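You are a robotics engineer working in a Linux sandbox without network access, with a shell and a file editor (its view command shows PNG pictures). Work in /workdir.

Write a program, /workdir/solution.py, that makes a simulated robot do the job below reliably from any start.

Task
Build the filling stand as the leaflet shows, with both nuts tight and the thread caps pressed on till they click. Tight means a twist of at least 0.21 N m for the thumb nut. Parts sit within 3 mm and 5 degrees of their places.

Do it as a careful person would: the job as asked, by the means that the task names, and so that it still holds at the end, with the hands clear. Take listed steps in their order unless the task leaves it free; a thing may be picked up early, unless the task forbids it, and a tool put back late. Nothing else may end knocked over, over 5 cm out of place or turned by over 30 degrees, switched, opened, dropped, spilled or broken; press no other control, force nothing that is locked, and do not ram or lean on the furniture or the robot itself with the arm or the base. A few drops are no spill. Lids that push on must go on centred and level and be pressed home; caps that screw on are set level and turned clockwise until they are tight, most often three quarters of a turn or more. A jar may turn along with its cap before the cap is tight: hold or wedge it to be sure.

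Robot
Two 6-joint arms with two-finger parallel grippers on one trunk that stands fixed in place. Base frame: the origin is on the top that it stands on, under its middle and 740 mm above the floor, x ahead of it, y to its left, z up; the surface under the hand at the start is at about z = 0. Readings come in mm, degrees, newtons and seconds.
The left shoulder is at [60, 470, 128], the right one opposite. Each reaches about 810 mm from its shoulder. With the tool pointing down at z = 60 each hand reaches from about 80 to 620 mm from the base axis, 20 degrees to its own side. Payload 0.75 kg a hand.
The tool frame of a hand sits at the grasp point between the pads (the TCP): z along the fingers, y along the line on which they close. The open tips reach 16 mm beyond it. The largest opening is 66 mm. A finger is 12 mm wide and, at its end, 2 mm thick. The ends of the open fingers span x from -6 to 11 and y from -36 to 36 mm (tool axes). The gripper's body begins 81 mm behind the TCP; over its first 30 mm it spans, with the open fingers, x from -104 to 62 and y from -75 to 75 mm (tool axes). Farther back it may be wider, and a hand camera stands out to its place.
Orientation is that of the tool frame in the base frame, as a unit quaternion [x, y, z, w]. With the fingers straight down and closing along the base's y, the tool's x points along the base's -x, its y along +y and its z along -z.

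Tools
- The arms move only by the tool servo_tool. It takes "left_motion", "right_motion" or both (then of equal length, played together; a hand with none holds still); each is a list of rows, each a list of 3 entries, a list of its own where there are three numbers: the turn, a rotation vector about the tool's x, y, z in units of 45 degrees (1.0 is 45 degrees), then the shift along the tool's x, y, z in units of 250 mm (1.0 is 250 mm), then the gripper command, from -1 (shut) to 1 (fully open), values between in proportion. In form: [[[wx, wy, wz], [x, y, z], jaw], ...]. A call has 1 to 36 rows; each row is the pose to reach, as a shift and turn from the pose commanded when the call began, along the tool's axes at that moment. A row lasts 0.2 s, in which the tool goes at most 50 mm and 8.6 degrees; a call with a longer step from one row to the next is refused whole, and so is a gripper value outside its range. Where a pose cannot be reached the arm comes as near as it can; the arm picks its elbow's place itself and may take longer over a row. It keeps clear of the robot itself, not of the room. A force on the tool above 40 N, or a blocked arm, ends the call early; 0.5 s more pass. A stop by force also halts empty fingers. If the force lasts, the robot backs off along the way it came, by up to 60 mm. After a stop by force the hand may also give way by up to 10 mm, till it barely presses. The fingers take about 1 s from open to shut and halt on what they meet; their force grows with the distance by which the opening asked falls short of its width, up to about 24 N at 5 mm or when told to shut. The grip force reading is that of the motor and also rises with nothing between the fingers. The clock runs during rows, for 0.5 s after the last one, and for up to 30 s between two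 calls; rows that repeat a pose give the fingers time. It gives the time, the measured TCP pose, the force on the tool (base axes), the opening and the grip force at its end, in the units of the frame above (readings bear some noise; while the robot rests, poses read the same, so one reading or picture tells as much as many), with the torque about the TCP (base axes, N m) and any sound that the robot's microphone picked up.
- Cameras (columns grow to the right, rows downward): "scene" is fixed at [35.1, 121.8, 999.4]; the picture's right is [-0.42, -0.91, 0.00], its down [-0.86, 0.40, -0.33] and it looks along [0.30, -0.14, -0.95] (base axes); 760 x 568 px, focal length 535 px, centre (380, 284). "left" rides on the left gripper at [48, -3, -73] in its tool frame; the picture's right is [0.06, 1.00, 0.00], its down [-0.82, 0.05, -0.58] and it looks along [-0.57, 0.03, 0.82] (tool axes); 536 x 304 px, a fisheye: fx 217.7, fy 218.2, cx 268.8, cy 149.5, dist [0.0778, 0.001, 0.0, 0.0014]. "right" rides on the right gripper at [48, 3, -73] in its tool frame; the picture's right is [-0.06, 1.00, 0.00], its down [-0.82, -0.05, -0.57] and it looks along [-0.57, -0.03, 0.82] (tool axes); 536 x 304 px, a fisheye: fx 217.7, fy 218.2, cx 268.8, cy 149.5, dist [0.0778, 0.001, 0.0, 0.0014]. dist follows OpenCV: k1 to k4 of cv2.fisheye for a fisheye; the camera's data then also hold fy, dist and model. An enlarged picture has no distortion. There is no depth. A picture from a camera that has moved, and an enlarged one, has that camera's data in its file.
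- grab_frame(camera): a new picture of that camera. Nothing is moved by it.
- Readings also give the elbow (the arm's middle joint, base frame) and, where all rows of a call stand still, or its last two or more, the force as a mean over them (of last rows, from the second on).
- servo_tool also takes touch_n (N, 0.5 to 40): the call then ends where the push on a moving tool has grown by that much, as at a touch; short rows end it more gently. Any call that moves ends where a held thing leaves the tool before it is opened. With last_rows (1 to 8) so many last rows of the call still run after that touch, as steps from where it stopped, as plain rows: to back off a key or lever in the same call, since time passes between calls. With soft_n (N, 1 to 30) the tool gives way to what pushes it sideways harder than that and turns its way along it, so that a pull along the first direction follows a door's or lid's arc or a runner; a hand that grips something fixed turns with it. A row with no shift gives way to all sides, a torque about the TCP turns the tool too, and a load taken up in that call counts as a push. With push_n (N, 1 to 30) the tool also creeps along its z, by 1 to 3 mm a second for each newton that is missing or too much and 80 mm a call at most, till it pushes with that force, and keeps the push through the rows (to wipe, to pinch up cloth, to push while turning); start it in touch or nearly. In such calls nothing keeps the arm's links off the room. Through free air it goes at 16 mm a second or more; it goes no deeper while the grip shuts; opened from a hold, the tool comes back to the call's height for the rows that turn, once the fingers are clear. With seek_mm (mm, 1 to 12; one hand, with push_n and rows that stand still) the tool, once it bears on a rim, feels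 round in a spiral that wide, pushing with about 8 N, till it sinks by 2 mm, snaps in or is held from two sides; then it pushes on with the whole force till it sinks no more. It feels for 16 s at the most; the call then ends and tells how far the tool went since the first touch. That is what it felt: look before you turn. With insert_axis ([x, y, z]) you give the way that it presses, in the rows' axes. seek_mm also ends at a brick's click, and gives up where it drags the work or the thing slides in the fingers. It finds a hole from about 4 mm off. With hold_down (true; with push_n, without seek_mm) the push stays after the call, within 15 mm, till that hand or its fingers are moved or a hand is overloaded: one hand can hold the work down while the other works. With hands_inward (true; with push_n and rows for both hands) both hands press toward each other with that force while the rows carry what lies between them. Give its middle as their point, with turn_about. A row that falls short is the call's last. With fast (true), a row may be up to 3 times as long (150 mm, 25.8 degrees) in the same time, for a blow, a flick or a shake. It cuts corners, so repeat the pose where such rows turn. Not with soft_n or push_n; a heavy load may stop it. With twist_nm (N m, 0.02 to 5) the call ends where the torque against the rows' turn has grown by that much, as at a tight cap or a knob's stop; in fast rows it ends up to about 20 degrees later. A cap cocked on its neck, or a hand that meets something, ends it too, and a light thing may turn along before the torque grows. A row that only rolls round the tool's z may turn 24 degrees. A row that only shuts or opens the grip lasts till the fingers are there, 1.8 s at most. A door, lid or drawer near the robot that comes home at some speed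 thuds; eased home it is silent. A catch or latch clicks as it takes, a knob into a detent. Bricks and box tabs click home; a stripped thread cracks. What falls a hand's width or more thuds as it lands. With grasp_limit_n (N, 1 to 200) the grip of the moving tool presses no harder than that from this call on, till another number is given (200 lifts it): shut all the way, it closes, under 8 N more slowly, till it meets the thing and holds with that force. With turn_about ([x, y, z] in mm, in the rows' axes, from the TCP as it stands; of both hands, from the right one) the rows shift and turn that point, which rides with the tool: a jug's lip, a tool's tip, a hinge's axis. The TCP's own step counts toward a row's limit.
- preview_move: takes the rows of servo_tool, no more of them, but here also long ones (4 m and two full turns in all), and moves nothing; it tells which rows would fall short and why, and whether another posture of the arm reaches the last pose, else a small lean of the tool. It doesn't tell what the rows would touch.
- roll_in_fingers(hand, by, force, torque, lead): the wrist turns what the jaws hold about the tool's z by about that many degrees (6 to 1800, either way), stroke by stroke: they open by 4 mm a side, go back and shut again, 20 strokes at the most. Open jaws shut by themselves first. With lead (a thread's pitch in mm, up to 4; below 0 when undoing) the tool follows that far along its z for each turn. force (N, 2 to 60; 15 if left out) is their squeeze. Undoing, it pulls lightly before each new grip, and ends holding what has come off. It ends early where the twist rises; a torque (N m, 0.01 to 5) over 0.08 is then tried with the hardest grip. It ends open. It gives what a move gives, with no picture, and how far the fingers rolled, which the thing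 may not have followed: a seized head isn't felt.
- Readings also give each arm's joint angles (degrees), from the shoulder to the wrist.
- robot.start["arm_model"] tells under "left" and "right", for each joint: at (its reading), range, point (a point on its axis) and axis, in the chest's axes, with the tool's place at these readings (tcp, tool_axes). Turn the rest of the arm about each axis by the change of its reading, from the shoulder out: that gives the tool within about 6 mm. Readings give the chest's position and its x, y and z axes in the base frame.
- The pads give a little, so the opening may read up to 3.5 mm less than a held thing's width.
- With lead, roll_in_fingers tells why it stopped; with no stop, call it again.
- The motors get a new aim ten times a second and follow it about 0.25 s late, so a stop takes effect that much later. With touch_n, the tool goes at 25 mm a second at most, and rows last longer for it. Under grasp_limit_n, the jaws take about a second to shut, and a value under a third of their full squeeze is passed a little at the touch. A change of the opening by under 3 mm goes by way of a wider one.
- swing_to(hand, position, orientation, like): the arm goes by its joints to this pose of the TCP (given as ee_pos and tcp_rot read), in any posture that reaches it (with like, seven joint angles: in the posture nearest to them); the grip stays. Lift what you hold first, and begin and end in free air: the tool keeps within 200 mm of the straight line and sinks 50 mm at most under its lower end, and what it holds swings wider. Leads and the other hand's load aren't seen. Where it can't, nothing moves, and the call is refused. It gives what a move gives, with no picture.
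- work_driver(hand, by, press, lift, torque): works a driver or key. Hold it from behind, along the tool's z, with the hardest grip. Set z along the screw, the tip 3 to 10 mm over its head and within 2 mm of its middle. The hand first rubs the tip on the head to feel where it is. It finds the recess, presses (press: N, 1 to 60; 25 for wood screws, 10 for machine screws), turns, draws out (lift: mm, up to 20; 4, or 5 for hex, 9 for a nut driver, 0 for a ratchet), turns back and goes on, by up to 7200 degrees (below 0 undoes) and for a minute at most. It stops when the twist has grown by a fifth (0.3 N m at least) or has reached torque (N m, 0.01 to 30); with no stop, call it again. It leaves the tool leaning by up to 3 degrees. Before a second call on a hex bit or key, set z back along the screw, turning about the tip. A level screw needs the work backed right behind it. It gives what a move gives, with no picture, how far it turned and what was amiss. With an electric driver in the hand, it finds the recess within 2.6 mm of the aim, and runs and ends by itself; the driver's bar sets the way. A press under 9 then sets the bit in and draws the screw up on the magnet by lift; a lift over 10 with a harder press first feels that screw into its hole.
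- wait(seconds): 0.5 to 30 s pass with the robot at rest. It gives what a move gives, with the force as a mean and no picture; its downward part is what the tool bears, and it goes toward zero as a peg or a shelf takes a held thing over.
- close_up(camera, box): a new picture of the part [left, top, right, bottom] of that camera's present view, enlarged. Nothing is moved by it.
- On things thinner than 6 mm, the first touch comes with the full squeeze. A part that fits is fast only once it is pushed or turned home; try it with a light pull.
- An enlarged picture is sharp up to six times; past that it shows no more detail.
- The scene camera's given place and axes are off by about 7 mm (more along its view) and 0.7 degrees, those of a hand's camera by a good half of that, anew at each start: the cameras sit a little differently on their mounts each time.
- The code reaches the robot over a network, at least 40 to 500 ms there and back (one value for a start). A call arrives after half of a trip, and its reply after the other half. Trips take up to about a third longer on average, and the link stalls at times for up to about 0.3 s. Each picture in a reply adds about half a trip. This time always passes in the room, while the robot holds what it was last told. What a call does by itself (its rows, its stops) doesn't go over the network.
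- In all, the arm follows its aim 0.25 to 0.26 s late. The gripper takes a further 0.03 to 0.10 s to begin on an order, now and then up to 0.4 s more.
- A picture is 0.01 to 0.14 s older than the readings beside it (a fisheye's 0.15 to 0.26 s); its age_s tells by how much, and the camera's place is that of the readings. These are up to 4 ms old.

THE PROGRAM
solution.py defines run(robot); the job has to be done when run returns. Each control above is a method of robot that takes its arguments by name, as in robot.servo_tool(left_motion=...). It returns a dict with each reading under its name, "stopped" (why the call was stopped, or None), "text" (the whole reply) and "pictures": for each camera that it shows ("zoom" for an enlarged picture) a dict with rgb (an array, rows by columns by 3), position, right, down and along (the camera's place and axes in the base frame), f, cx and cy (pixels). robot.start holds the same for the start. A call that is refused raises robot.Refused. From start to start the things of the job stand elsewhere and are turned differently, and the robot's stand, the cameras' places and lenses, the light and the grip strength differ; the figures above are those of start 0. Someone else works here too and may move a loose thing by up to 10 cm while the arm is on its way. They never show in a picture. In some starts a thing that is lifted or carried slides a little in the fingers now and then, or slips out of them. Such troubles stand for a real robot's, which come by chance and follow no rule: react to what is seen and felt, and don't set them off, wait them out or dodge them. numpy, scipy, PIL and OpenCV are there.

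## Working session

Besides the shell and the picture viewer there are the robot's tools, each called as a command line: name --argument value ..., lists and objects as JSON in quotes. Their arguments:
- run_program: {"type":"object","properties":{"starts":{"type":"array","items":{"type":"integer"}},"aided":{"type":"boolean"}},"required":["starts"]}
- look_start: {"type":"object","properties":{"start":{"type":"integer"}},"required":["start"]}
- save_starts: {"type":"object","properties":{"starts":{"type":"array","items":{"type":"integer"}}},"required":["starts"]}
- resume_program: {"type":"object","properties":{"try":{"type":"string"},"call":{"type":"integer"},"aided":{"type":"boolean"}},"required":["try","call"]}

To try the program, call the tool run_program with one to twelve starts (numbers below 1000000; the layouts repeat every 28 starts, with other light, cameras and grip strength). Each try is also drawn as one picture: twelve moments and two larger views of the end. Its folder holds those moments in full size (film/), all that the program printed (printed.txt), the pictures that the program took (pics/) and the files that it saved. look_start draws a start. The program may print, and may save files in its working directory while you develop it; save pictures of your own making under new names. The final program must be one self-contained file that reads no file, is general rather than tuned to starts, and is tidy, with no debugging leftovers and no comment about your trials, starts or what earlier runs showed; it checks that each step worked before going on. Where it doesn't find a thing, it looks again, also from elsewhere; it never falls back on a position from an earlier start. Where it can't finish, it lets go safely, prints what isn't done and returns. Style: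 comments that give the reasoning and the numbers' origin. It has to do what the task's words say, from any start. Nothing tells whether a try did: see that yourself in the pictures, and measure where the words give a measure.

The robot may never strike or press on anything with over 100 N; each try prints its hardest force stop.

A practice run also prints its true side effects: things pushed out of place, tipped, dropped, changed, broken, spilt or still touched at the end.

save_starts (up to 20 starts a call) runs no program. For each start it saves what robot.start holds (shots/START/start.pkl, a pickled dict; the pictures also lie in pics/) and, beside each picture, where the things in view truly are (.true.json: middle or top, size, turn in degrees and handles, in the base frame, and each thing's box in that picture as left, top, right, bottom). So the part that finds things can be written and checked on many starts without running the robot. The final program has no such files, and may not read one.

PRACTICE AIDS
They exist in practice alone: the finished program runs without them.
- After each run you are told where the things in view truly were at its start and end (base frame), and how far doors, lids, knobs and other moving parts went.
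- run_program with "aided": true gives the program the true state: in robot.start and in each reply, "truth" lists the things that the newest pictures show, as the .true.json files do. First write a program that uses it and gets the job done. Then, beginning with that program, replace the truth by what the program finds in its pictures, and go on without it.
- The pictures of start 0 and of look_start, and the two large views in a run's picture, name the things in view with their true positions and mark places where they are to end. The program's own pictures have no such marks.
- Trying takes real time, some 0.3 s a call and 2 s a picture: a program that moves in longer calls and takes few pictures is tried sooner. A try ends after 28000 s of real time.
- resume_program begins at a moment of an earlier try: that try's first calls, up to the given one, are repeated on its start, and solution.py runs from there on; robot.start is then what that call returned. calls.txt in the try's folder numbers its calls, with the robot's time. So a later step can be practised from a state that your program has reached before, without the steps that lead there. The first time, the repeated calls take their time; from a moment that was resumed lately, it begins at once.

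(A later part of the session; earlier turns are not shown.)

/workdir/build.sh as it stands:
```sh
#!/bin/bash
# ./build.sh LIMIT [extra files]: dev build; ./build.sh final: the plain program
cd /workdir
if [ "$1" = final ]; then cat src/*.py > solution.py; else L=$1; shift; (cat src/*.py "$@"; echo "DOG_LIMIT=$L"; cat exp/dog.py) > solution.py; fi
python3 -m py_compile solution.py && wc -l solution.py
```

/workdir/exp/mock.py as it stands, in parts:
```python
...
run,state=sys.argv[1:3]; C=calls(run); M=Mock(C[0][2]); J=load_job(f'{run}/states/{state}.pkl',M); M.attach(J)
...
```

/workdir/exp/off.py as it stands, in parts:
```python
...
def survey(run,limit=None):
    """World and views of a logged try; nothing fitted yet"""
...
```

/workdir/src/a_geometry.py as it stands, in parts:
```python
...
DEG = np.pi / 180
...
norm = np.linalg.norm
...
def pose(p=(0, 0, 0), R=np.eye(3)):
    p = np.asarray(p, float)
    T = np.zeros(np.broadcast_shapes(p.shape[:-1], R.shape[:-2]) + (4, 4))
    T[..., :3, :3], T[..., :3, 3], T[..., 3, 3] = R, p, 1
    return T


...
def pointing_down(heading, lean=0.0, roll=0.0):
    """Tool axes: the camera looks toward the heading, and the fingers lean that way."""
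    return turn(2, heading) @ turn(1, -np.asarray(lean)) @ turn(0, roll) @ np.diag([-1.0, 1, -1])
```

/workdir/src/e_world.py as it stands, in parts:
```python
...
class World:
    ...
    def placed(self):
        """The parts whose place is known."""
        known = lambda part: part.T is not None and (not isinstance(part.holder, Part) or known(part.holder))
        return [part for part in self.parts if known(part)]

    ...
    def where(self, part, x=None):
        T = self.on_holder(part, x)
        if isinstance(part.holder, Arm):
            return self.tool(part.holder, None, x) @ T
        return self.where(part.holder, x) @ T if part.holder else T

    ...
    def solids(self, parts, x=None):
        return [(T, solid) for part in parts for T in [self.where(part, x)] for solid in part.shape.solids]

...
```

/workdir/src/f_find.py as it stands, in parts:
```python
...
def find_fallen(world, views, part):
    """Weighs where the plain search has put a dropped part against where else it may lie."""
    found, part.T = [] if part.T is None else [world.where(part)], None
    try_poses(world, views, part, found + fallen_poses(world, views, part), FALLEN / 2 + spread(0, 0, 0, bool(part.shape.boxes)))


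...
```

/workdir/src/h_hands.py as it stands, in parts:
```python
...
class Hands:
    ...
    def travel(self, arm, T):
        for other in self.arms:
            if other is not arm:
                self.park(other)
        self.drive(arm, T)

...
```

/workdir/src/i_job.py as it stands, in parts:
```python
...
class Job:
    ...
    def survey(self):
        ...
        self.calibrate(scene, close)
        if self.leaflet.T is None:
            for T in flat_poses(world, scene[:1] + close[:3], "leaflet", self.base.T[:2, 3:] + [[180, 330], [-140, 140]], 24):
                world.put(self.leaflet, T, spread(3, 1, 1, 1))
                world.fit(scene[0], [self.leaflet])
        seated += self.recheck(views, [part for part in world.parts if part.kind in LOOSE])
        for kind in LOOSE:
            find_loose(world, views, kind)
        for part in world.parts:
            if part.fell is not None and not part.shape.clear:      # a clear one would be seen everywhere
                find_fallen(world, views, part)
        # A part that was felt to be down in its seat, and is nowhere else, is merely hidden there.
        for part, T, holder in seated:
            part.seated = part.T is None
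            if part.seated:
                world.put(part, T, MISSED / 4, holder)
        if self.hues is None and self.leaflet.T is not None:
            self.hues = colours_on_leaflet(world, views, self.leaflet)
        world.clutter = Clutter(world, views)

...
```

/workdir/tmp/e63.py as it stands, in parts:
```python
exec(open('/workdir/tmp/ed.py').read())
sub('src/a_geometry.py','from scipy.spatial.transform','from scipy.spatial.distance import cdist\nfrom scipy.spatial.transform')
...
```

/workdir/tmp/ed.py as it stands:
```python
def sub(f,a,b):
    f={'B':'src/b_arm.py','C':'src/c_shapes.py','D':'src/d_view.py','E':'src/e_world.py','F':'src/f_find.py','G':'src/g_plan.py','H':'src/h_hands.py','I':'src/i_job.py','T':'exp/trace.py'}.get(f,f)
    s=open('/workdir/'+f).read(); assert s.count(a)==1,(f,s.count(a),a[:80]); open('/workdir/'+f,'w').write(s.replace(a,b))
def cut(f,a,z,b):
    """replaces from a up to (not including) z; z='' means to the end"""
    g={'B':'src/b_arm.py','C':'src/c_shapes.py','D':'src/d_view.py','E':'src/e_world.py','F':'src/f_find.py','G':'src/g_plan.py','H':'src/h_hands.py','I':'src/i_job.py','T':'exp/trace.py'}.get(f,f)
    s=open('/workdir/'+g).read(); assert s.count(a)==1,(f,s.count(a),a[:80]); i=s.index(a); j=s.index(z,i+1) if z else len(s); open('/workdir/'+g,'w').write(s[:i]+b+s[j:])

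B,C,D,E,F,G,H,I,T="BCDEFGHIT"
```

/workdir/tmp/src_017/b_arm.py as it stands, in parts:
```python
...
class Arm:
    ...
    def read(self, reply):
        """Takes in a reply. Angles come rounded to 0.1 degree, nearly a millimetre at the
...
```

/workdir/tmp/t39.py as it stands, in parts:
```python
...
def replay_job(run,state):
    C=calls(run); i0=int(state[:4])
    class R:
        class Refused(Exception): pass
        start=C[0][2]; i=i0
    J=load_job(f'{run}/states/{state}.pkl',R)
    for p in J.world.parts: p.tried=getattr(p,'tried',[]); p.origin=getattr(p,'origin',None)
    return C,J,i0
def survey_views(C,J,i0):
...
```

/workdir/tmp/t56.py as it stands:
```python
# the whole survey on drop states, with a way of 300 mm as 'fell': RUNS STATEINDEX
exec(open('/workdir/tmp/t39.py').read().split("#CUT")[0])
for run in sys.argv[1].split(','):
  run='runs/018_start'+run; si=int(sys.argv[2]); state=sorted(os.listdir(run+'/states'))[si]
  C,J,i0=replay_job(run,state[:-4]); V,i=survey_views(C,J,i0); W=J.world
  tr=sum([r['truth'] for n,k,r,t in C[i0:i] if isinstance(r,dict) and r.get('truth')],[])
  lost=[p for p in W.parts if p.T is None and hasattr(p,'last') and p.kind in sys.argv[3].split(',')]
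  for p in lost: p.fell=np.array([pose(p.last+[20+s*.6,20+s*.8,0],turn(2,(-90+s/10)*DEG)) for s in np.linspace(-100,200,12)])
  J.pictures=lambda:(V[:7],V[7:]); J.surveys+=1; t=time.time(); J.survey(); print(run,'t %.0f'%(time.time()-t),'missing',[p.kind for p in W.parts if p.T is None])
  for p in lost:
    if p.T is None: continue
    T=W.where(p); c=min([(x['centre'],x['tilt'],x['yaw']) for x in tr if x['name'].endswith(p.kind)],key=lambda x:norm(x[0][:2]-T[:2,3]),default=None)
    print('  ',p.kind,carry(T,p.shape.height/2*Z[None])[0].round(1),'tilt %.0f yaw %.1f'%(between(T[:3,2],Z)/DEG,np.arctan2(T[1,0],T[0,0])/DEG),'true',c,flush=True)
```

```bash
cd /workdir; cat > tmp/e64.py <<'EOF'
exec(open('/workdir/tmp/ed.py').read())
sub(I,'''        for part in world.parts:
            if part.fell is not None and not part.shape.clear:      # a clear one would be seen everywhere
                find_fallen(world, views, part)
''','''        # A round part that drops mostly lands in a pose that the plain search covers; a long one often tilts.
        for part in world.parts:
            if part.fell is not None and not part.shape.clear and (part.T is None or part.shape.boxes):
                find_fallen(world, views, part)
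''')
EOF
python3 tmp/e64.py; sed -n 28,90p src/a_geometry.py; cat src/d_view.py; sed -n 50,135p src/i_job.py; awk 'length>140' src/*.py | wc -l; awk '{print length}' src/*.py | sort -n | tail -3
```

```text
# ------------------------------------------------------------------------------------ geometry

def turn(axis, angle):
    """Rotation matrices about axis 0, 1 or 2, for an array of angles."""
    angle = np.asarray(angle, float)
    R = np.zeros(angle.shape + (3, 3))
    i, j = (axis + 1) % 3, (axis + 2) % 3
    R[..., axis, axis] = 1
    R[..., i, i] = R[..., j, j] = np.cos(angle)
    R[..., j, i] = np.sin(angle)
    R[..., i, j] = -R[..., j, i]
    return R


def pose(p=(0, 0, 0), R=np.eye(3)):
    p = np.asarray(p, float)
    T = np.zeros(np.broadcast_shapes(p.shape[:-1], R.shape[:-2]) + (4, 4))
    T[..., :3, :3], T[..., :3, 3], T[..., 3, 3] = R, p, 1
    return T


def inv(T):
    R = np.swapaxes(T[..., :3, :3], -1, -2)
    return pose(-(R @ T[..., :3, 3:])[..., 0], R)


def carry(T, points):
    return points @ np.swapaxes(T[..., :3, :3], -1, -2) + T[..., None, :3, 3]


def raised(T, dz):
    return pose(np.multiply.outer(dz, Z)) @ T


def from_twist(v):
    """The pose of six numbers: a shift and a rotation vector."""
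    return pose(v[..., :3], Rotation.from_rotvec(v[..., 3:]).as_matrix())


def to_twist(T):
    return np.concatenate([T[..., :3, 3], Rotation.from_matrix(T[..., :3, :3]).as_rotvec()], -1)


def unit(v):
    return v / (norm(v, axis=-1, keepdims=True) + 1e-12)


def between(a, b):
    """The angle between two directions."""
    return np.arccos(np.clip(np.sum(unit(a) * unit(b), -1), -1, 1))


def pointing_down(heading, lean=0.0, roll=0.0):
    """Tool axes: the camera looks toward the heading, and the fingers lean that way."""
    return turn(2, heading) @ turn(1, -np.asarray(lean)) @ turn(0, roll) @ np.diag([-1.0, 1, -1])


# ------------------------------------------------------------------------------------ pictures

def camera_pose(picture):
    axes = np.array([picture["right"], picture["down"], picture["along"]]).T
    return pose(picture["position"], Rotation.from_matrix(axes).as_matrix())


def sample(image, uv):
    """Bilinear look-up of an array of pixel places; zero outside."""
    count = uv.size // 2
    places = np.zeros((count // 512 + 1, 512, 2), np.float32)       # remap takes maps of limited size
    places.reshape(-1, 2)[:count] = uv.reshape(-1, 2)
    values = cv2.remap(image, places, None, cv2.INTER_LINEAR).reshape((-1,) + image.shape[2:])
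    return values[:count].reshape(uv.shape[:-1] + image.shape[2:])


def along_edges(field, u, v):
    """From an edge field: 1 where an edge runs along (u, v), -1 across, 0 on plain or busy ground."""
    return (field[..., 0] * (v * v - u * u) - 2 * field[..., 1] * u * v) / (u * u + v * v + 1e-9)


class View:
    """A picture without distortion. For a hand's camera, q and width are the arm's state."""

    def __init__(self, picture, arm=None, q=None, width=None):
        self.arm, self.q, self.width = arm, q, width
        self.others, self.free, self.bare = [], None, None
        self.given = self.T = camera_pose(picture)
        self.f, self.centre = picture["f"], np.array([picture["cx"], picture["cy"]]) - 0.5
        if "rgb" in picture:
            lab = cv2.cvtColor(np.asarray(picture["rgb"], np.float32) / 255, cv2.COLOR_RGB2Lab)
            self.lab = cv2.GaussianBlur(lab, (0, 0), 0.6)
            self.size = np.array(lab.shape[1::-1])
            # Edges as a field of doubled angles, so that their sign doesn't count. It saturates
            # at a few times the picture's grain: a clear bottle's edge counts like a dark one.
            gx, gy = cv2.Sobel(self.lab, -1, 1, 0) / 8, cv2.Sobel(self.lab, -1, 0, 1) / 8
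            field = np.dstack([(gx * gx - gy * gy).sum(2), 2 * (gx * gy).sum(2)])
            strength = norm(field, axis=2, keepdims=True)
            self.faint = max(0.8, 3 * np.sqrt(np.quantile(strength[::4, ::4], 0.3)))
            self.field = field / (strength + np.float32(self.faint ** 2))

    def pixels(self, points):
        """Where points given in the camera's axes appear."""
        return points[..., :2] * (self.f / np.maximum(points[..., 2:], 1e-3)) + self.centre

    def project(self, points):
        return self.pixels((points - self.T[:3, 3]) @ self.T[:3, :3])

    def inside(self, uv):
        return ((uv > 3) & (uv < self.size - 4)).all(-1)

    def agreement(self, uv, tangents, blur):
        return along_edges(sample(cv2.GaussianBlur(self.field, (0, 0), blur), uv), tangents[..., 0], tangents[..., 1])

    def nearest_edges(self, uv, normals, reach):
        """The way along each normal to the best edge within reach, and how clear that is."""
        steps = np.arange(-int(reach) - 2, int(reach) + 3)
        line = uv[:, None] + steps[:, None] * normals[:, None]
        along = normals[:, None, ::-1] * [1, -1]
        profile = sum(sample(self.lab, line + k * along) for k in (-1, 0, 1)) / 3
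        slope = norm(profile[:, 2:] - profile[:, :-2], axis=2) / 2
        before, peak, after, steps = slope[:, :-2], slope[:, 1:-1], slope[:, 2:], steps[2:-2]
        merit = (peak >= before) * (peak > after) * np.sqrt(peak) * np.exp(-(steps / reach) ** 2)
        best = np.arange(len(uv)), merit.argmax(1)
        before, peak, after = before[best], peak[best], after[best]
        way = steps[best[1]] + np.clip((before - after) / np.minimum(2 * (before - 2 * peak + after), -1e-6), -1, 1)
        clear = along_edges(sample(self.field, uv + way[:, None] * normals), normals[:, 1], -normals[:, 0])
        return way, np.maximum(clear, 0) ** 2 * (merit[best] > 0)
        self.surveys += 1
        return scene, close

    def recheck(self, views, parts):
        """Loses the parts that no longer show where they were; gives those that had been seated."""
        seated = []
        for part in parts:
            if part.T is not None and not isinstance(part.holder, Arm) and not (part.seated and part.sure):
                T, holder, part.T = self.world.on_holder(part), part.holder, None
                doubt = MISSED / 2 if holder else FALLEN if T[2, 2] < 0.9 else STANDING + spread(0, 0, 0, bool(part.shape.boxes))
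                if not holder and T[2, 2] >= 0.9 and not part.shape.boxes:
                    T = pose(T[:3, 3] * [1, 1, 0])      # or the errors of one survey after another would add up
                if not try_poses(self.world, views, part, [T] + [part.seat] * bool(holder and not part.seated), doubt, holder):
                    seated += [(part, T, holder)] * part.seated
                elif holder and not part.seated:
                    self.hands.judge(part)
            part.sure = True
        return seated

    def calibrate(self, scene, close):
        """Base, tray and rail have long sharp edges. Fitting them in all pictures tells the errors
        of the cameras and arms. Pictures that show most go first, and misfits get further turns."""
        world = self.world
        flat = [part for part in world.placed() if part.kind in FLAT and not isinstance(part.holder, Arm)]
        views = pending = scene + sorted(close, key=lambda view: -sum(map(len, world.edges(view, flat, world.x))))
        for _ in range(3):
            pending = [view for view in pending if (world.fit(view, flat, 0.4) < 0.4).any()]
        if self.surveys == 1:
            world.P *= 4            # the first fits were made about a poor guess, so they count for less
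            for view in views:
                world.fit(view, flat, 0.4)

    def survey(self):
        """Looks at the whole table: checks what is known, and searches for what isn't."""
        world, (scene, close) = self.world, self.pictures()
        views = scene[1:] + close
        flat = [self.base, self.tray, self.rail]
        were = {part: world.where(part)[:2, 3] for part in flat if part in world.placed()}
        built = self.tray.holder is self.base
        for doubt in (MOVED / 3, MOVED) * built:
            world.refit(scene[0], [part for part in world.stand() if not part.shape.clear], doubt, 0)
        seated = self.recheck(scene, flat[built:])
        self.base.sure = True
        for part in flat:
            if part.T is None:
                # A thing that was seen before has been moved by 100 mm at the most.
                region = were[part][:, None] + [-130, 130] if part in were else ((180, 620), (-320, 100))
                poses = flat_poses(world, scene[:1], part.kind, region, 24 if self.surveys == 1 else 90)
                doubt = spread(10, 0.5 if part is self.rail else 0.1, 0.05, 2)
                if world.clutter:                       # the cameras are calibrated, so a find can be checked
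                    try_poses(world, views, part, list(poses), doubt)
                elif (T := next(poses, None)) is not None:
                    world.put(part, T, doubt)
        if self.base.T is None:
            raise Trouble("the base is not to be seen")
        self.calibrate(scene, close)
        if self.leaflet.T is None:
            for T in flat_poses(world, scene[:1] + close[:3], "leaflet", self.base.T[:2, 3:] + [[180, 330], [-140, 140]], 24):
                world.put(self.leaflet, T, spread(3, 1, 1, 1))
                world.fit(scene[0], [self.leaflet])
        seated += self.recheck(views, [part for part in world.parts if part.kind in LOOSE])
        for kind in LOOSE:
            find_loose(world, views, kind)
        # A round part that drops mostly lands in a pose that the plain search covers; a long one often tilts.
        for part in world.parts:
            if part.fell is not None and not part.shape.clear and (part.T is None or part.shape.boxes):
                find_fallen(world, views, part)
        # A part that was felt to be down in its seat, and is nowhere else, is merely hidden there.
        for part, T, holder in seated:
            part.seated = part.T is None
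            if part.seated:
                world.put(part, T, MISSED / 4, holder)
        if self.hues is None and self.leaflet.T is not None:
            self.hues = colours_on_leaflet(world, views, self.leaflet)
        world.clutter = Clutter(world, views)

    def by_colour(self, kind):
        """Funnels or lids in the order of the leaflet's colours, from left to right."""
        parts = sorted(self.all(kind), key=lambda part: part.hue)
        return [parts[rank] for rank in np.argsort(np.argsort(self.hues))]

    def seats(self, kind):
        """Where the parts of a step go. The heights are those at which the parts come to rest."""
        at = lambda x, z: pose([x, 0, z])
        if kind in ("funnel", "lid"):
            holders = [self.rail] * 3 if kind == "funnel" else self.by_colour("funnel")
3
141
143
147
```

```bash
cd /workdir; cat > tmp/e65.py <<'EOF'
exec(open('/workdir/tmp/ed.py').read())
sub(I,"if part.T is not None and not isinstance(part.holder, Arm) and not (part.seated and part.sure):","if part in self.world.placed() and not isinstance(part.holder, Arm) and not (part.seated and part.sure):")
EOF
python3 tmp/e65.py; awk 'length>136 {print FILENAME": "$0}' src/*.py
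```

```text
src/e_world.py:         screens += [(T, solid, -0.1, p.shape) for p in self.placed() if not p.shape.clear and p not in but for T, solid in self.solids([p], x)]
src/e_world.py:                     seen[near] |= (np.maximum(norm(at_top[:, :2], axis=1), norm(own[:, :2], axis=1)) < shape.mouth) & (own[:, 2] > shape.widest[1])
src/g_plan.py:             costs += 4 * np.exp(-(norm(change[..., :3, 3], axis=-1) / 30) ** 2 - 4 * (3 - np.trace(change[..., :3, :3], axis1=2, axis2=3)))
src/g_plan.py:     for i, j in sorted(itertools.product(range(0, len(up), 2), range(0, len(down), 2)), key=lambda ij: up_costs[ij[0]] + down_costs[ij[1]]):
src/i_job.py:                     hands.travel(arm, pose([x - 30 * abs(aside), y, z], pointing_down((heading + 20 * aside) * DEG, lean * DEG, roll * DEG)))
```

```bash
cd /workdir; cat > tmp/e66.py <<'EOF'
exec(open('/workdir/tmp/ed.py').read())
sub(E,"        screens += [(T, solid, -0.1, p.shape) for p in self.placed() if not p.shape.clear and p not in but for T, solid in self.solids([p], x)]\n",
"        opaque = [part for part in self.placed() if not part.shape.clear and part not in but]\n        screens += [(T, solid, -0.1, part.shape) for part in opaque for T, solid in self.solids([part], x)]\n")
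sub(E,"                    seen[near] |= (np.maximum(norm(at_top[:, :2], axis=1), norm(own[:, :2], axis=1)) < shape.mouth) & (own[:, 2] > shape.widest[1])\n",
"                    within = np.maximum(norm(at_top[:, :2], axis=1), norm(own[:, :2], axis=1)) < shape.mouth\n                    seen[near] |= within & (own[:, 2] > shape.widest[1])\n")
sub(G,"            costs += 4 * np.exp(-(norm(change[..., :3, 3], axis=-1) / 30) ** 2 - 4 * (3 - np.trace(change[..., :3, :3], axis1=2, axis2=3)))\n",
"            turned = 3 - np.trace(change[..., :3, :3], axis1=2, axis2=3)        # about the angle squared\n            costs += 4 * np.exp(-(norm(change[..., :3, 3], axis=-1) / 30) ** 2 - 4 * turned)\n")
sub(G,"    for i, j in sorted(itertools.product(range(0, len(up), 2), range(0, len(down), 2)), key=lambda ij: up_costs[ij[0]] + down_costs[ij[1]]):\n",
"    levels = itertools.product(range(0, len(up), 2), range(0, len(down), 2))\n    for i, j in sorted(levels, key=lambda level: up_costs[level[0]] + down_costs[level[1]]):\n")
sub(I,"                    hands.travel(arm, pose([x - 30 * abs(aside), y, z], pointing_down((heading + 20 * aside) * DEG, lean * DEG, roll * DEG)))\n",
"                    axes = pointing_down((heading + 20 * aside) * DEG, lean * DEG, roll * DEG)\n                    hands.travel(arm, pose([x - 30 * abs(aside), y, z], axes))\n")
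EOF
python3 tmp/e66.py; export OMP_NUM_THREADS=1; python3 exp/mock.py runs/014_start2 0041_tray | tail -2;  FAIL=bottle python3 exp/mock.py runs/014_start2 0041_tray | tail -3; python3 tmp/t56.py 2 0 tray
cat > tmp/t57.py <<'EOF'
# first survey, replayed from logged pictures: RUNS
exec(open('/workdir/tmp/t39.py').read().split("#CUT")[0])
for run in sys.argv[1:]:
  run='runs/'+run; state=sorted(os.listdir(run+'/states'))[0]
  C,J,i0=replay_job(run,state[:-4]); V,i=survey_views(C,J,i0); W=J.world
  J.pictures=lambda:(V[:7],V[7:]); J.surveys+=1; t=time.time(); J.survey(); print(run,len(V),'t %.0f'%(time.time()-t),'missing',[p.kind for p in W.parts if p.T is None],J.hues,W.where(J.base)[:3,3])
EOF
python3 tmp/t57.py 017_start38 017_start40; rm -rf tmp/src_019; cp -r src tmp/src_019; ./build.sh final
```

```text
The filling stand is built.
564 calls [None, None]
bottle: the bottle doesn't show in the fingers
Not done: bottle, spacer, rail, nut, cap, funnel, strainer, lid
67 calls [None, None]
runs/018_start2 t 23 missing []
   tray [ 351.2 -102.4   36.8] tilt 29 yaw -84.7 true ([348.0, -105.0, 38.0], 29, -85.0)
runs/017_start38 20 t 19 missing [] [np.float32(0.9187773), np.float32(2.3873715), np.float32(0.5585595)] [ 315.15 -112.72    0.18]
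runs/017_start40 20 t 19 missing [] [np.float32(0.9552535), np.float32(2.4050984), np.float32(0.5374002)] [ 315.26 -110.06    0.21]
1903 solution.py
```

run_program --starts '[20,21,22,23,24,25,26,27,33,57]' --aided false

```text
start 20: the program ran to its end; ended at 1774 s after 1027 calls; force stops 1, the hardest at 40 N; side effects: none; picture: runs/019_start20/film.png
truly, at the start (base frame, mm): stand base middle [329.0, -147.0, 111.0], turned -90.0 degrees; drip tray middle [430.0, -179.0, 11.0], turned -95.0 degrees; uncapped bottle middle [353.0, -434.0, 77.0], turned -46.0 degrees; filling funnel middle [84.0, 84.0, 39.0], turned 20.0 degrees; funnel rail middle [509.0, -165.0, 18.0], turned -90.0 degrees; uncapped bottle middle [302.0, -546.0, 77.0], turned -51.0 degrees; filling funnel middle [437.0, 0.0, 39.0], turned -65.0 degrees; strainer middle [550.0, -470.0, 9.0], turned 62.0 degrees; strainer middle [441.0, -473.0, 9.0], turned -98.0 degrees; uncapped bottle middle [263.0, -350.0, 77.0], turned -51.0 degrees; filling funnel middle [222.0, 2.0, 39.0], turned -15.0 degrees; funnel lid middle [363.0, 178.0, 13.0], turned -44.0 degrees; funnel lid middle [491.0, 126.0, 13.0], turned 88.0 degrees; spacer middle [519.0, 23.0, 25.0], turned 75.0 degrees; strainer middle [214.0, -519.0, 9.0], turned -10.0 degrees; spacer middle [153.0, -355.0, 25.0], turned -7.0 degrees
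truly, at the end (base frame, mm): stand base middle [329.0, -146.0, 111.0], turned -90.0 degrees; drip tray middle [328.0, -147.0, 25.0], turned -90.0 degrees; uncapped bottle middle [330.0, -215.0, 95.0], turned -1.0 degrees; filling funnel middle [330.0, -78.0, 199.0], turned -12.0 degrees; funnel rail middle [329.0, -147.0, 188.0], turned -90.0 degrees; uncapped bottle middle [329.0, -147.0, 95.0], turned 10.0 degrees; filling funnel middle [329.0, -147.0, 199.0], turned -126.0 degrees; strainer middle [331.0, -146.0, 227.0], turned -68.0 degrees; uncapped bottle middle [329.0, -81.0, 95.0], turned -21.0 degrees; filling funnel middle [330.0, -214.0, 199.0], turned 53.0 degrees; funnel lid middle [331.0, -214.0, 244.0], turned -44.0 degrees; funnel lid middle [329.0, -79.0, 244.0], turned 148.0 degrees; spacer middle [328.0, -19.0, 159.0], turned 12.0 degrees; spacer middle [329.0, -275.0, 159.0], turned -51.0 degrees; funnel lid middle [330.0, -146.0, 244.0], turned -100.0 degrees; thumb nut middle [328.0, -18.0, 200.0], turned -95.0 degrees
funnel: the funnel has slipped out of the fingers
The filling stand is built.

start 21: the program ran to its end; ended at 628 s after 300 calls; force stops 0; side effects: none; picture: runs/019_start21/film.png
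truly, at the start (base frame, mm): stand base middle [296.0, -134.0, 111.0], turned -89.0 degrees; drip tray middle [427.0, -185.0, 11.0], turned 91.0 degrees; uncapped bottle middle [182.0, -382.0, 77.0], turned 98.0 degrees; filling funnel middle [173.0, 246.0, 39.0], turned 108.0 degrees; funnel rail middle [505.0, -169.0, 18.0], turned -90.0 degrees; uncapped bottle middle [462.0, -377.0, 77.0], turned -80.0 degrees; filling funnel middle [493.0, 103.0, 39.0], turned -58.0 degrees; strainer middle [257.0, -378.0, 9.0], turned 178.0 degrees; strainer middle [569.0, -410.0, 9.0], turned 51.0 degrees; uncapped bottle middle [423.0, -464.0, 77.0], turned 155.0 degrees; filling funnel middle [141.0, 96.0, 39.0], turned 96.0 degrees; funnel lid middle [354.0, 179.0, 13.0], turned -62.0 degrees; funnel lid middle [542.0, 225.0, 13.0], turned -87.0 degrees; spacer middle [414.0, 40.0, 25.0], turned -9.0 degrees; strainer middle [379.0, -372.0, 9.0], turned 147.0 degrees; spacer middle [200.0, -459.0, 8.0], turned -80.0 degrees
truly, at the end (base frame, mm): stand base middle [296.0, -134.0, 111.0], turned -89.0 degrees; drip tray middle [296.0, -134.0, 25.0], turned 91.0 degrees; uncapped bottle middle [296.0, -66.0, 95.0], turned 130.0 degrees; filling funnel middle [173.0, 246.0, 39.0], turned 108.0 degrees; funnel rail middle [505.0, -169.0, 18.0], turned -90.0 degrees; uncapped bottle middle [298.0, -203.0, 95.0], turned -49.0 degrees; filling funnel middle [493.0, 103.0, 39.0], turned -58.0 degrees; strainer middle [257.0, -378.0, 9.0], turned 178.0 degrees; strainer middle [569.0, -410.0, 9.0], turned 51.0 degrees; uncapped bottle middle [298.0, -134.0, 95.0], turned -144.0 degrees; filling funnel middle [141.0, 96.0, 39.0], turned 96.0 degrees; funnel lid middle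 [354.0, 179.0, 13.0], turned -62.0 degrees; funnel lid middle [542.0, 225.0, 13.0], turned -87.0 degrees; spacer middle [299.0, -262.0, 159.0], turned -21.0 degrees; strainer middle [379.0, -372.0, 9.0], turned 147.0 degrees; spacer middle [200.0, -459.0, 8.0], turned -80.0 degrees
spacer: no hand finds a way to bring a spacer to its place
spacer: no hand finds a way to bring a spacer to its place
spacer: no hand finds a way to bring a spacer to its place
spacer: no hand finds a way to bring a spacer to its place
spacer: no hand finds a way to bring a spacer to its place
Not done: spacer, rail, nut, cap, funnel, strainer, lid

start 22: the program ran to its end; ended at 1636 s after 955 calls; force stops 0; side effects: none; picture: runs/019_start22/film.png
truly, at the start (base frame, mm): stand base middle [332.0, -161.0, 111.0], turned -89.0 degrees; drip tray middle [428.0, -165.0, 11.0], turned -90.0 degrees; uncapped bottle middle [216.0, -200.0, 77.0], turned -152.0 degrees; filling funnel middle [187.0, 31.0, 39.0], turned 64.0 degrees; funnel rail middle [504.0, -221.0, 18.0], turned -91.0 degrees; uncapped bottle middle [77.0, -295.0, 77.0], turned -104.0 degrees; filling funnel middle [455.0, 32.0, 41.0], turned -91.0 degrees; strainer middle [300.0, -383.0, 9.0], turned -169.0 degrees; strainer middle [314.0, -501.0, 9.0], turned 104.0 degrees; uncapped bottle middle [422.0, -455.0, 77.0], turned 168.0 degrees; filling funnel middle [258.0, 120.0, 39.0], turned 172.0 degrees; funnel lid middle [350.0, 147.0, 13.0], turned 107.0 degrees; funnel lid middle [466.0, 156.0, 13.0], turned -141.0 degrees; spacer middle [198.0, -95.0, 25.0], turned -9.0 degrees; strainer middle [392.0, -362.0, 9.0], turned 28.0 degrees; spacer middle [226.0, -516.0, 25.0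], turned -134.0 degrees
truly, at the end (base frame, mm): stand base middle [332.0, -161.0, 111.0], turned -89.0 degrees; drip tray middle [332.0, -160.0, 25.0], turned -89.0 degrees; uncapped bottle middle [332.0, -91.0, 95.0], turned -152.0 degrees; filling funnel middle [332.0, -91.0, 199.0], turned 47.0 degrees; funnel rail middle [333.0, -160.0, 188.0], turned 91.0 degrees; uncapped bottle middle [332.0, -161.0, 95.0], turned -148.0 degrees; filling funnel middle [334.0, -159.0, 199.0], turned -33.0 degrees; uncapped bottle middle [335.0, -228.0, 95.0], turned -146.0 degrees; filling funnel middle [335.0, -227.0, 199.0], turned 127.0 degrees; funnel lid middle [336.0, -227.0, 244.0], turned 93.0 degrees; funnel lid middle [333.0, -92.0, 244.0], turned -95.0 degrees; spacer middle [330.0, -33.0, 159.0], turned -21.0 degrees; spacer middle [335.0, -289.0, 159.0], turned -126.0 degrees; funnel lid middle [334.0, -159.0, 244.0], turned 56.0 degrees; thumb nut middle [329.0, -33.0, 200.0], turned -112.0 degrees; thread cap middle [335.0, -289.0, 220.0], turned 33.0 degrees
funnel: that is out of the left arm's reach
funnel: that is out of the left arm's reach
The filling stand is built.

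start 23: the program ran to its end; ended at 1616 s after 848 calls; force stops 0; side effects: none; picture: runs/019_start23/film.png
truly, at the start (base frame, mm): stand base middle [297.0, -221.0, 111.0], turned -99.0 degrees; drip tray middle [421.0, -221.0, 11.0], turned -96.0 degrees; uncapped bottle middle [131.0, -202.0, 77.0], turned -118.0 degrees; filling funnel middle [348.0, -3.0, 41.0], turned -90.0 degrees; funnel rail middle [505.0, -205.0, 18.0], turned -90.0 degrees; uncapped bottle middle [326.0, -451.0, 77.0], turned -25.0 degrees; filling funnel middle [529.0, 127.0, 39.0], turned -4.0 degrees; strainer middle [239.0, -478.0, 9.0], turned 100.0 degrees; strainer middle [492.0, -581.0, 9.0], turned -37.0 degrees; uncapped bottle middle [322.0, -537.0, 77.0], turned 173.0 degrees; filling funnel middle [123.0, 21.0, 39.0], turned -4.0 degrees; funnel lid middle [352.0, 129.0, 13.0], turned 180.0 degrees; funnel lid middle [436.0, 120.0, 13.0], turned -72.0 degrees; spacer middle [509.0, 34.0, 25.0], turned 43.0 degrees; strainer middle [521.0, -497.0, 9.0], turned -159.0 degrees; spacer middle [192.0, -189.0, 25.0], turned -147.0 degrees
truly, at the end (base frame, mm): stand base middle [297.0, -221.0, 111.0], turned -99.0 degrees; drip tray middle [297.0, -222.0, 25.0], turned -98.0 degrees; uncapped bottle middle [307.0, -155.0, 95.0], turned -140.0 degrees; filling funnel middle [308.0, -154.0, 199.0], turned -54.0 degrees; funnel rail middle [297.0, -221.0, 188.0], turned -99.0 degrees; uncapped bottle middle [298.0, -221.0, 95.0], turned 12.0 degrees; filling funnel middle [297.0, -221.0, 199.0], turned -130.0 degrees; uncapped bottle middle [288.0, -290.0, 95.0], turned -135.0 degrees; filling funnel middle [287.0, -288.0, 199.0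], turned 3.0 degrees; funnel lid middle [288.0, -288.0, 244.0], turned 171.0 degrees; funnel lid middle [308.0, -154.0, 244.0], turned -51.0 degrees; spacer middle [277.0, -348.0, 159.0], turned 19.0 degrees; spacer middle [316.0, -95.0, 159.0], turned -143.0 degrees; funnel lid middle [298.0, -221.0, 244.0], turned -94.0 degrees; thumb nut middle [316.0, -94.0, 200.0], turned 90.0 degrees; thread cap middle [278.0, -347.0, 220.0], turned 3.0 degrees
The filling stand is built.

start 24: the program ran to its end; ended at 1563 s after 854 calls; force stops 0; side effects: none; picture: runs/019_start24/film.png
truly, at the start (base frame, mm): stand base middle [312.0, -105.0, 111.0], turned -81.0 degrees; drip tray middle [430.0, -119.0, 11.0], turned -91.0 degrees; uncapped bottle middle [178.0, -328.0, 77.0], turned 9.0 degrees; filling funnel middle [444.0, 161.0, 39.0], turned 0.0 degrees; funnel rail middle [509.0, -115.0, 18.0], turned -90.0 degrees; uncapped bottle middle [373.0, -353.0, 77.0], turned -152.0 degrees; filling funnel middle [542.0, 175.0, 39.0], turned 47.0 degrees; strainer middle [326.0, -456.0, 9.0], turned 7.0 degrees; strainer middle [402.0, -489.0, 9.0], turned -167.0 degrees; uncapped bottle middle [496.0, -424.0, 77.0], turned -153.0 degrees; filling funnel middle [118.0, 10.0, 39.0], turned 41.0 degrees; funnel lid middle [303.0, 193.0, 13.0], turned -26.0 degrees; funnel lid middle [411.0, 282.0, 13.0], turned 2.0 degrees; spacer middle [203.0, 8.0, 25.0], turned 154.0 degrees; strainer middle [252.0, -474.0, 9.0], turned 94.0 degrees; spacer middle [444.0, -339.0, 25.0], turned -5.0 degrees
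truly, at the end (base frame, mm): stand base middle [312.0, -105.0, 111.0], turned -82.0 degrees; drip tray middle [312.0, -105.0, 25.0], turned -82.0 degrees; uncapped bottle middle [311.0, -104.0, 95.0], turned 18.0 degrees; filling funnel middle [302.0, -37.0, 199.0], turned 37.0 degrees; funnel rail middle [311.0, -105.0, 188.0], turned -81.0 degrees; uncapped bottle middle [302.0, -37.0, 95.0], turned -98.0 degrees; filling funnel middle [312.0, -104.0, 199.0], turned 86.0 degrees; strainer middle [302.0, -36.0, 227.0], turned -68.0 degrees; uncapped bottle middle [322.0, -171.0, 95.0], turned -99.0 degrees; filling funnel middle [322.0, -171.0, 199.0], turned 61.0 degrees; funnel lid middle [323.0, -171.0, 244.0], turned -22.0 degrees; funnel lid middle [302.0, -38.0, 244.0], turned -109.0 degrees; spacer middle [294.0, 22.0, 159.0], turned 162.0 degrees; spacer middle [330.0, -232.0, 159.0], turned 18.0 degrees; funnel lid middle [314.0, -104.0, 244.0], turned -63.0 degrees; thumb nut middle [331.0, -231.0, 200.0], turned 129.0 degrees
funnel: the funnel has slipped out of the fingers
The filling stand is built.

start 25: the program ran to its end; ended at 1940 s after 927 calls; force stops 0; side effects: none; picture: runs/019_start25/film.png
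truly, at the start (base frame, mm): stand base middle [311.0, -162.0, 111.0], turned -87.0 degrees; drip tray middle [440.0, -140.0, 11.0], turned -90.0 degrees; uncapped bottle middle [189.0, -70.0, 77.0], turned -148.0 degrees; filling funnel middle [105.0, -7.0, 39.0], turned -170.0 degrees; funnel rail middle [509.0, -115.0, 18.0], turned -90.0 degrees; uncapped bottle middle [442.0, -433.0, 77.0], turned -88.0 degrees; filling funnel middle [394.0, 176.0, 39.0], turned -151.0 degrees; strainer middle [138.0, -214.0, 9.0], turned 34.0 degrees; strainer middle [555.0, -409.0, 9.0], turned -8.0 degrees; uncapped bottle middle [431.0, -331.0, 77.0], turned -159.0 degrees; filling funnel middle [155.0, 190.0, 39.0], turned -108.0 degrees; funnel lid middle [299.0, 218.0, 13.0], turned -175.0 degrees; funnel lid middle [541.0, 214.0, 13.0], turned 33.0 degrees; spacer middle [420.0, 38.0, 25.0], turned -176.0 degrees; strainer middle [233.0, -465.0, 9.0], turned -116.0 degrees; spacer middle [358.0, -480.0, 25.0], turned -173.0 degrees
truly, at the end (base frame, mm): stand base middle [312.0, -161.0, 111.0], turned -87.0 degrees; drip tray middle [312.0, -162.0, 25.0], turned -86.0 degrees; uncapped bottle middle [312.0, -163.0, 95.0], turned -174.0 degrees; filling funnel middle [308.0, -92.0, 199.0], turned -151.0 degrees; funnel rail middle [312.0, -161.0, 188.0], turned -87.0 degrees; uncapped bottle middle [318.0, -229.0, 95.0], turned -39.0 degrees; filling funnel middle [313.0, -161.0, 199.0], turned -84.0 degrees; strainer middle [309.0, -92.0, 227.0], turned 7.0 degrees; uncapped bottle middle [309.0, -92.0, 95.0], turned -115.0 degrees; filling funnel middle [317.0, -228.0, 199.0], turned -134.0 degrees; funnel lid middle [318.0, -228.0, 244.0], turned 158.0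 degrees; funnel lid middle [308.0, -92.0, 244.0], turned 51.0 degrees; spacer middle [304.0, -34.0, 159.0], turned -175.0 degrees; spacer middle [319.0, -290.0, 159.0], turned 145.0 degrees; funnel lid middle [314.0, -161.0, 244.0], turned -34.0 degrees; thumb nut middle [304.0, -34.0, 200.0], turned -81.0 degrees
nut: the nut is not where it was
The filling stand is built.

start 26: the program ran to its end; ended at 1889 s after 997 calls; force stops 0; side effects: none; picture: runs/019_start26/film.png
truly, at the start (base frame, mm): stand base middle [326.0, -99.0, 111.0], turned -93.0 degrees; drip tray middle [428.0, -115.0, 11.0], turned -90.0 degrees; uncapped bottle middle [207.0, -465.0, 77.0], turned 61.0 degrees; filling funnel middle [61.0, -82.0, 39.0], turned 94.0 degrees; funnel rail middle [507.0, -110.0, 18.0], turned -92.0 degrees; uncapped bottle middle [117.0, -175.0, 77.0], turned 5.0 degrees; filling funnel middle [491.0, 104.0, 39.0], turned -159.0 degrees; strainer middle [385.0, -383.0, 9.0], turned 72.0 degrees; strainer middle [451.0, -467.0, 9.0], turned 66.0 degrees; uncapped bottle middle [494.0, -309.0, 77.0], turned -99.0 degrees; filling funnel middle [260.0, 97.0, 41.0], turned -90.0 degrees; funnel lid middle [323.0, 188.0, 13.0], turned -72.0 degrees; funnel lid middle [428.0, 249.0, 13.0], turned 85.0 degrees; spacer middle [250.0, 170.0, 25.0], turned 167.0 degrees; strainer middle [305.0, -323.0, 9.0], turned 108.0 degrees; spacer middle [521.0, -383.0, 25.0], turned 108.0 degrees
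truly, at the end (base frame, mm): stand base middle [327.0, -99.0, 111.0], turned -93.0 degrees; drip tray middle [327.0, -99.0, 25.0], turned 86.0 degrees; uncapped bottle middle [322.0, -168.0, 95.0], turned 84.0 degrees; filling funnel middle [332.0, -30.0, 199.0], turned 74.0 degrees; funnel rail middle [327.0, -98.0, 188.0], turned 87.0 degrees; uncapped bottle middle [328.0, -99.0, 95.0], turned -13.0 degrees; filling funnel middle [328.0, -97.0, 199.0], turned -102.0 degrees; strainer middle [327.0, -97.0, 227.0], turned 114.0 degrees; strainer middle [325.0, -164.0, 227.0], turned 48.0 degrees; uncapped bottle middle [331.0, -32.0, 95.0], turned -57.0 degrees; filling funnel middle [324.0, -165.0, 199.0], turned -78.0 degrees; funnel lid middle [325.0, -165.0, 244.0], turned -60.0 degrees; funnel lid middle [332.0, -30.0, 244.0], turned 111.0 degrees; spacer middle [334.0, 29.0, 159.0], turned -151.0 degrees; strainer middle [332.0, -29.0, 227.0], turned 59.0 degrees; spacer middle [319.0, -226.0, 159.0], turned 162.0 degrees
tray: the fingers met 3 mm instead of the tray
cap: the cap is not where it was
The filling stand is built.

start 27: the program ran to its end; ended at 1500 s after 901 calls; force stops 0; side effects: none; picture: runs/019_start27/film.png
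truly, at the start (base frame, mm): stand base middle [305.0, -111.0, 111.0], turned -85.0 degrees; drip tray middle [417.0, -156.0, 11.0], turned -86.0 degrees; uncapped bottle middle [186.0, -325.0, 77.0], turned 46.0 degrees; filling funnel middle [117.0, 32.0, 39.0], turned 168.0 degrees; funnel rail middle [509.0, -115.0, 18.0], turned -90.0 degrees; uncapped bottle middle [184.0, -239.0, 77.0], turned -140.0 degrees; filling funnel middle [267.0, 236.0, 39.0], turned -174.0 degrees; strainer middle [346.0, -326.0, 9.0], turned -15.0 degrees; strainer middle [221.0, -442.0, 9.0], turned -81.0 degrees; uncapped bottle middle [470.0, -387.0, 77.0], turned 84.0 degrees; filling funnel middle [371.0, 175.0, 39.0], turned -118.0 degrees; funnel lid middle [145.0, 145.0, 13.0], turned -137.0 degrees; funnel lid middle [503.0, 215.0, 13.0], turned -177.0 degrees; spacer middle [169.0, -132.0, 25.0], turned -132.0 degrees; strainer middle [326.0, -483.0, 9.0], turned 51.0 degrees; spacer middle [106.0, -104.0, 25.0], turned 4.0 degrees
truly, at the end (base frame, mm): stand base middle [305.0, -111.0, 111.0], turned -85.0 degrees; drip tray middle [305.0, -111.0, 25.0], turned -85.0 degrees; uncapped bottle middle [300.0, -44.0, 95.0], turned 66.0 degrees; filling funnel middle [299.0, -43.0, 199.0], turned 173.0 degrees; funnel rail middle [306.0, -110.0, 188.0], turned -85.0 degrees; uncapped bottle middle [305.0, -112.0, 95.0], turned -149.0 degrees; filling funnel middle [307.0, -110.0, 199.0], turned 88.0 degrees; strainer middle [307.0, -111.0, 227.0], turned 65.0 degrees; strainer middle [313.0, -176.0, 227.0], turned -77.0 degrees; uncapped bottle middle [312.0, -181.0, 95.0], turned 120.0 degrees; filling funnel middle [313.0, -177.0, 199.0], turned -53.0 degrees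; funnel lid middle [313.0, -176.0, 244.0], turned -27.0 degrees; funnel lid middle [299.0, -44.0, 244.0], turned -172.0 degrees; spacer middle [316.0, -239.0, 159.0], turned -166.0 degrees; strainer middle [299.0, -44.0, 227.0], turned -64.0 degrees; spacer middle [293.0, 17.0, 159.0], turned 45.0 degrees
The filling stand is built.

start 33: the program ran to its end; ended at 1649 s after 974 calls; force stops 0; side effects: none; picture: runs/019_start33/film.png
truly, at the start (base frame, mm): stand base middle [323.0, -101.0, 111.0], turned -90.0 degrees; drip tray middle [434.0, -118.0, 11.0], turned -92.0 degrees; uncapped bottle middle [218.0, -418.0, 77.0], turned -97.0 degrees; filling funnel middle [335.0, 108.0, 41.0], turned -82.0 degrees; funnel rail middle [509.0, -115.0, 18.0], turned -90.0 degrees; uncapped bottle middle [278.0, -319.0, 77.0], turned 20.0 degrees; filling funnel middle [422.0, 119.0, 41.0], turned -82.0 degrees; strainer middle [228.0, -181.0, 9.0], turned 101.0 degrees; strainer middle [493.0, -394.0, 9.0], turned -142.0 degrees; uncapped bottle middle [304.0, -450.0, 77.0], turned 83.0 degrees; filling funnel middle [118.0, -28.0, 39.0], turned 143.0 degrees; funnel lid middle [137.0, 234.0, 13.0], turned 90.0 degrees; funnel lid middle [520.0, 164.0, 13.0], turned -10.0 degrees; spacer middle [214.0, 22.0, 25.0], turned 0.0 degrees; strainer middle [417.0, -284.0, 9.0], turned 82.0 degrees; spacer middle [480.0, -486.0, 25.0], turned -54.0 degrees
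truly, at the end (base frame, mm): stand base middle [323.0, -101.0, 111.0], turned -90.0 degrees; drip tray middle [322.0, -102.0, 25.0], turned -90.0 degrees; uncapped bottle middle [322.0, -35.0, 95.0], turned -51.0 degrees; filling funnel middle [323.0, -33.0, 199.0], turned 19.0 degrees; funnel rail middle [323.0, -101.0, 188.0], turned -90.0 degrees; uncapped bottle middle [323.0, -170.0, 95.0], turned 36.0 degrees; filling funnel middle [323.0, -102.0, 199.0], turned -20.0 degrees; strainer middle [324.0, -103.0, 227.0], turned 11.0 degrees; strainer middle [322.0, -35.0, 227.0], turned -97.0 degrees; uncapped bottle middle [322.0, -102.0, 95.0], turned 142.0 degrees; filling funnel middle [324.0, -170.0, 199.0], turned 131.0 degrees; funnel lid middle [324.0, -170.0, 244.0], turned 60.0 degrees; funnel lid middle [322.0, -35.0, 244.0], turned -71.0 degrees; spacer middle [323.0, 27.0, 159.0], turned 3.0 degrees; strainer middle [324.0, -171.0, 227.0], turned 96.0 degrees; spacer middle [322.0, -230.0, 159.0], turned -100.0 degrees
funnel: the funnel has slipped out of the fingers
The filling stand is built.

start 57: the program ran to its end; ended at 1446 s after 897 calls; force stops 0; side effects: none; picture: runs/019_start57/film.png
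truly, at the start (base frame, mm): stand base middle [327.0, -172.0, 111.0], turned -93.0 degrees; drip tray middle [433.0, -169.0, 11.0], turned -90.0 degrees; uncapped bottle middle [154.0, -125.0, 77.0], turned -167.0 degrees; filling funnel middle [177.0, 64.0, 39.0], turned 90.0 degrees; funnel rail middle [506.0, -144.0, 18.0], turned -89.0 degrees; uncapped bottle middle [337.0, -464.0, 77.0], turned 125.0 degrees; filling funnel middle [551.0, 119.0, 39.0], turned -151.0 degrees; strainer middle [455.0, -429.0, 9.0], turned 157.0 degrees; strainer middle [596.0, -515.0, 9.0], turned -41.0 degrees; uncapped bottle middle [434.0, -341.0, 77.0], turned -85.0 degrees; filling funnel middle [404.0, 124.0, 39.0], turned -174.0 degrees; funnel lid middle [196.0, -35.0, 13.0], turned -10.0 degrees; funnel lid middle [55.0, 114.0, 13.0], turned -25.0 degrees; spacer middle [220.0, -148.0, 25.0], turned -153.0 degrees; strainer middle [114.0, -314.0, 9.0], turned -131.0 degrees; spacer middle [252.0, -388.0, 25.0], turned 109.0 degrees
truly, at the end (base frame, mm): stand base middle [327.0, -172.0, 111.0], turned -93.0 degrees; drip tray middle [327.0, -172.0, 25.0], turned -93.0 degrees; uncapped bottle middle [323.0, -241.0, 95.0], turned 159.0 degrees; filling funnel middle [333.0, -105.0, 199.0], turned 72.0 degrees; funnel rail middle [328.0, -171.0, 188.0], turned -93.0 degrees; uncapped bottle middle [333.0, -103.0, 95.0], turned 176.0 degrees; filling funnel middle [329.0, -172.0, 199.0], turned 130.0 degrees; uncapped bottle middle [328.0, -173.0, 95.0], turned -60.0 degrees; filling funnel middle [323.0, -239.0, 199.0], turned -163.0 degrees; funnel lid middle [325.0, -238.0, 244.0], turned -44.0 degrees; funnel lid middle [334.0, -106.0, 244.0], turned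 -134.0 degrees; spacer middle [335.0, -45.0, 159.0], turned -148.0 degrees; spacer middle [320.0, -300.0, 159.0], turned 122.0 degrees; funnel lid middle [329.0, -173.0, 244.0], turned -124.0 degrees; thumb nut middle [335.0, -44.0, 200.0], turned 61.0 degrees; thread cap middle [335.0, -44.0, 220.0], turned -22.0 degrees
The filling stand is built.
```

```bash
cd /workdir; ls runs/019_start21 runs/019_start21/film; ls runs/019_start21/pics | wc -l; head -5 runs/019_start21/calls.txt; tail -3 runs/019_start21/calls.txt; ls runs/019_start21/pics | head -60 | tr '\n' ' '; diff <(cat src/*.py) solution.py && echo same
```

```text
runs/019_start21:
calls.txt
film
film.png
pics
printed.txt
solution.py

runs/019_start21/film:
00_0s.png
01_23s.png
02_58s.png
03_89s.png
04_148s.png
05_186s.png
06_233s.png
07_296s.png
08_365s.png
09_454s.png
10_539s.png
11_628s.png
196
1 1.2 s swing_to
2 2.1 s swing_to
3 5.5 s servo_tool
4 8.6 s servo_tool
5 11.7 s servo_tool
298 609.2 s servo_tool
299 609.5 s close_up
300 628.0 s servo_tool
000_left.json 000_left.png 000_right.json 000_right.png 000_scene.json 000_scene.png 009_scene.json 009_scene.png 010_zoom.json 010_zoom.png 011_zoom.json 011_zoom.png 012_zoom.json 012_zoom.png 013_zoom.json 013_zoom.png 014_zoom.json 014_zoom.png 015_zoom.json 015_zoom.png 018_zoom.json 018_zoom.png 020_zoom.json 020_zoom.png 023_zoom.json 023_zoom.png 026_zoom.json 026_zoom.png 028_zoom.json 028_zoom.png 031_zoom.json 031_zoom.png 033_zoom.json 033_zoom.png 037_zoom.json 037_zoom.png 041_zoom.json 041_zoom.png 044_zoom.json 044_zoom.png 046_zoom.json 046_zoom.png 049_zoom.json 049_zoom.png 052_zoom.json 052_zoom.png 056_zoom.json 056_zoom.png 066_zoom.json 066_zoom.png 067_zoom.json 067_zoom.png 088_zoom.json 088_zoom.png 089_zoom.json 089_zoom.png 091_zoom.json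 091_zoom.png 098_zoom.json 098_zoom.png same
```

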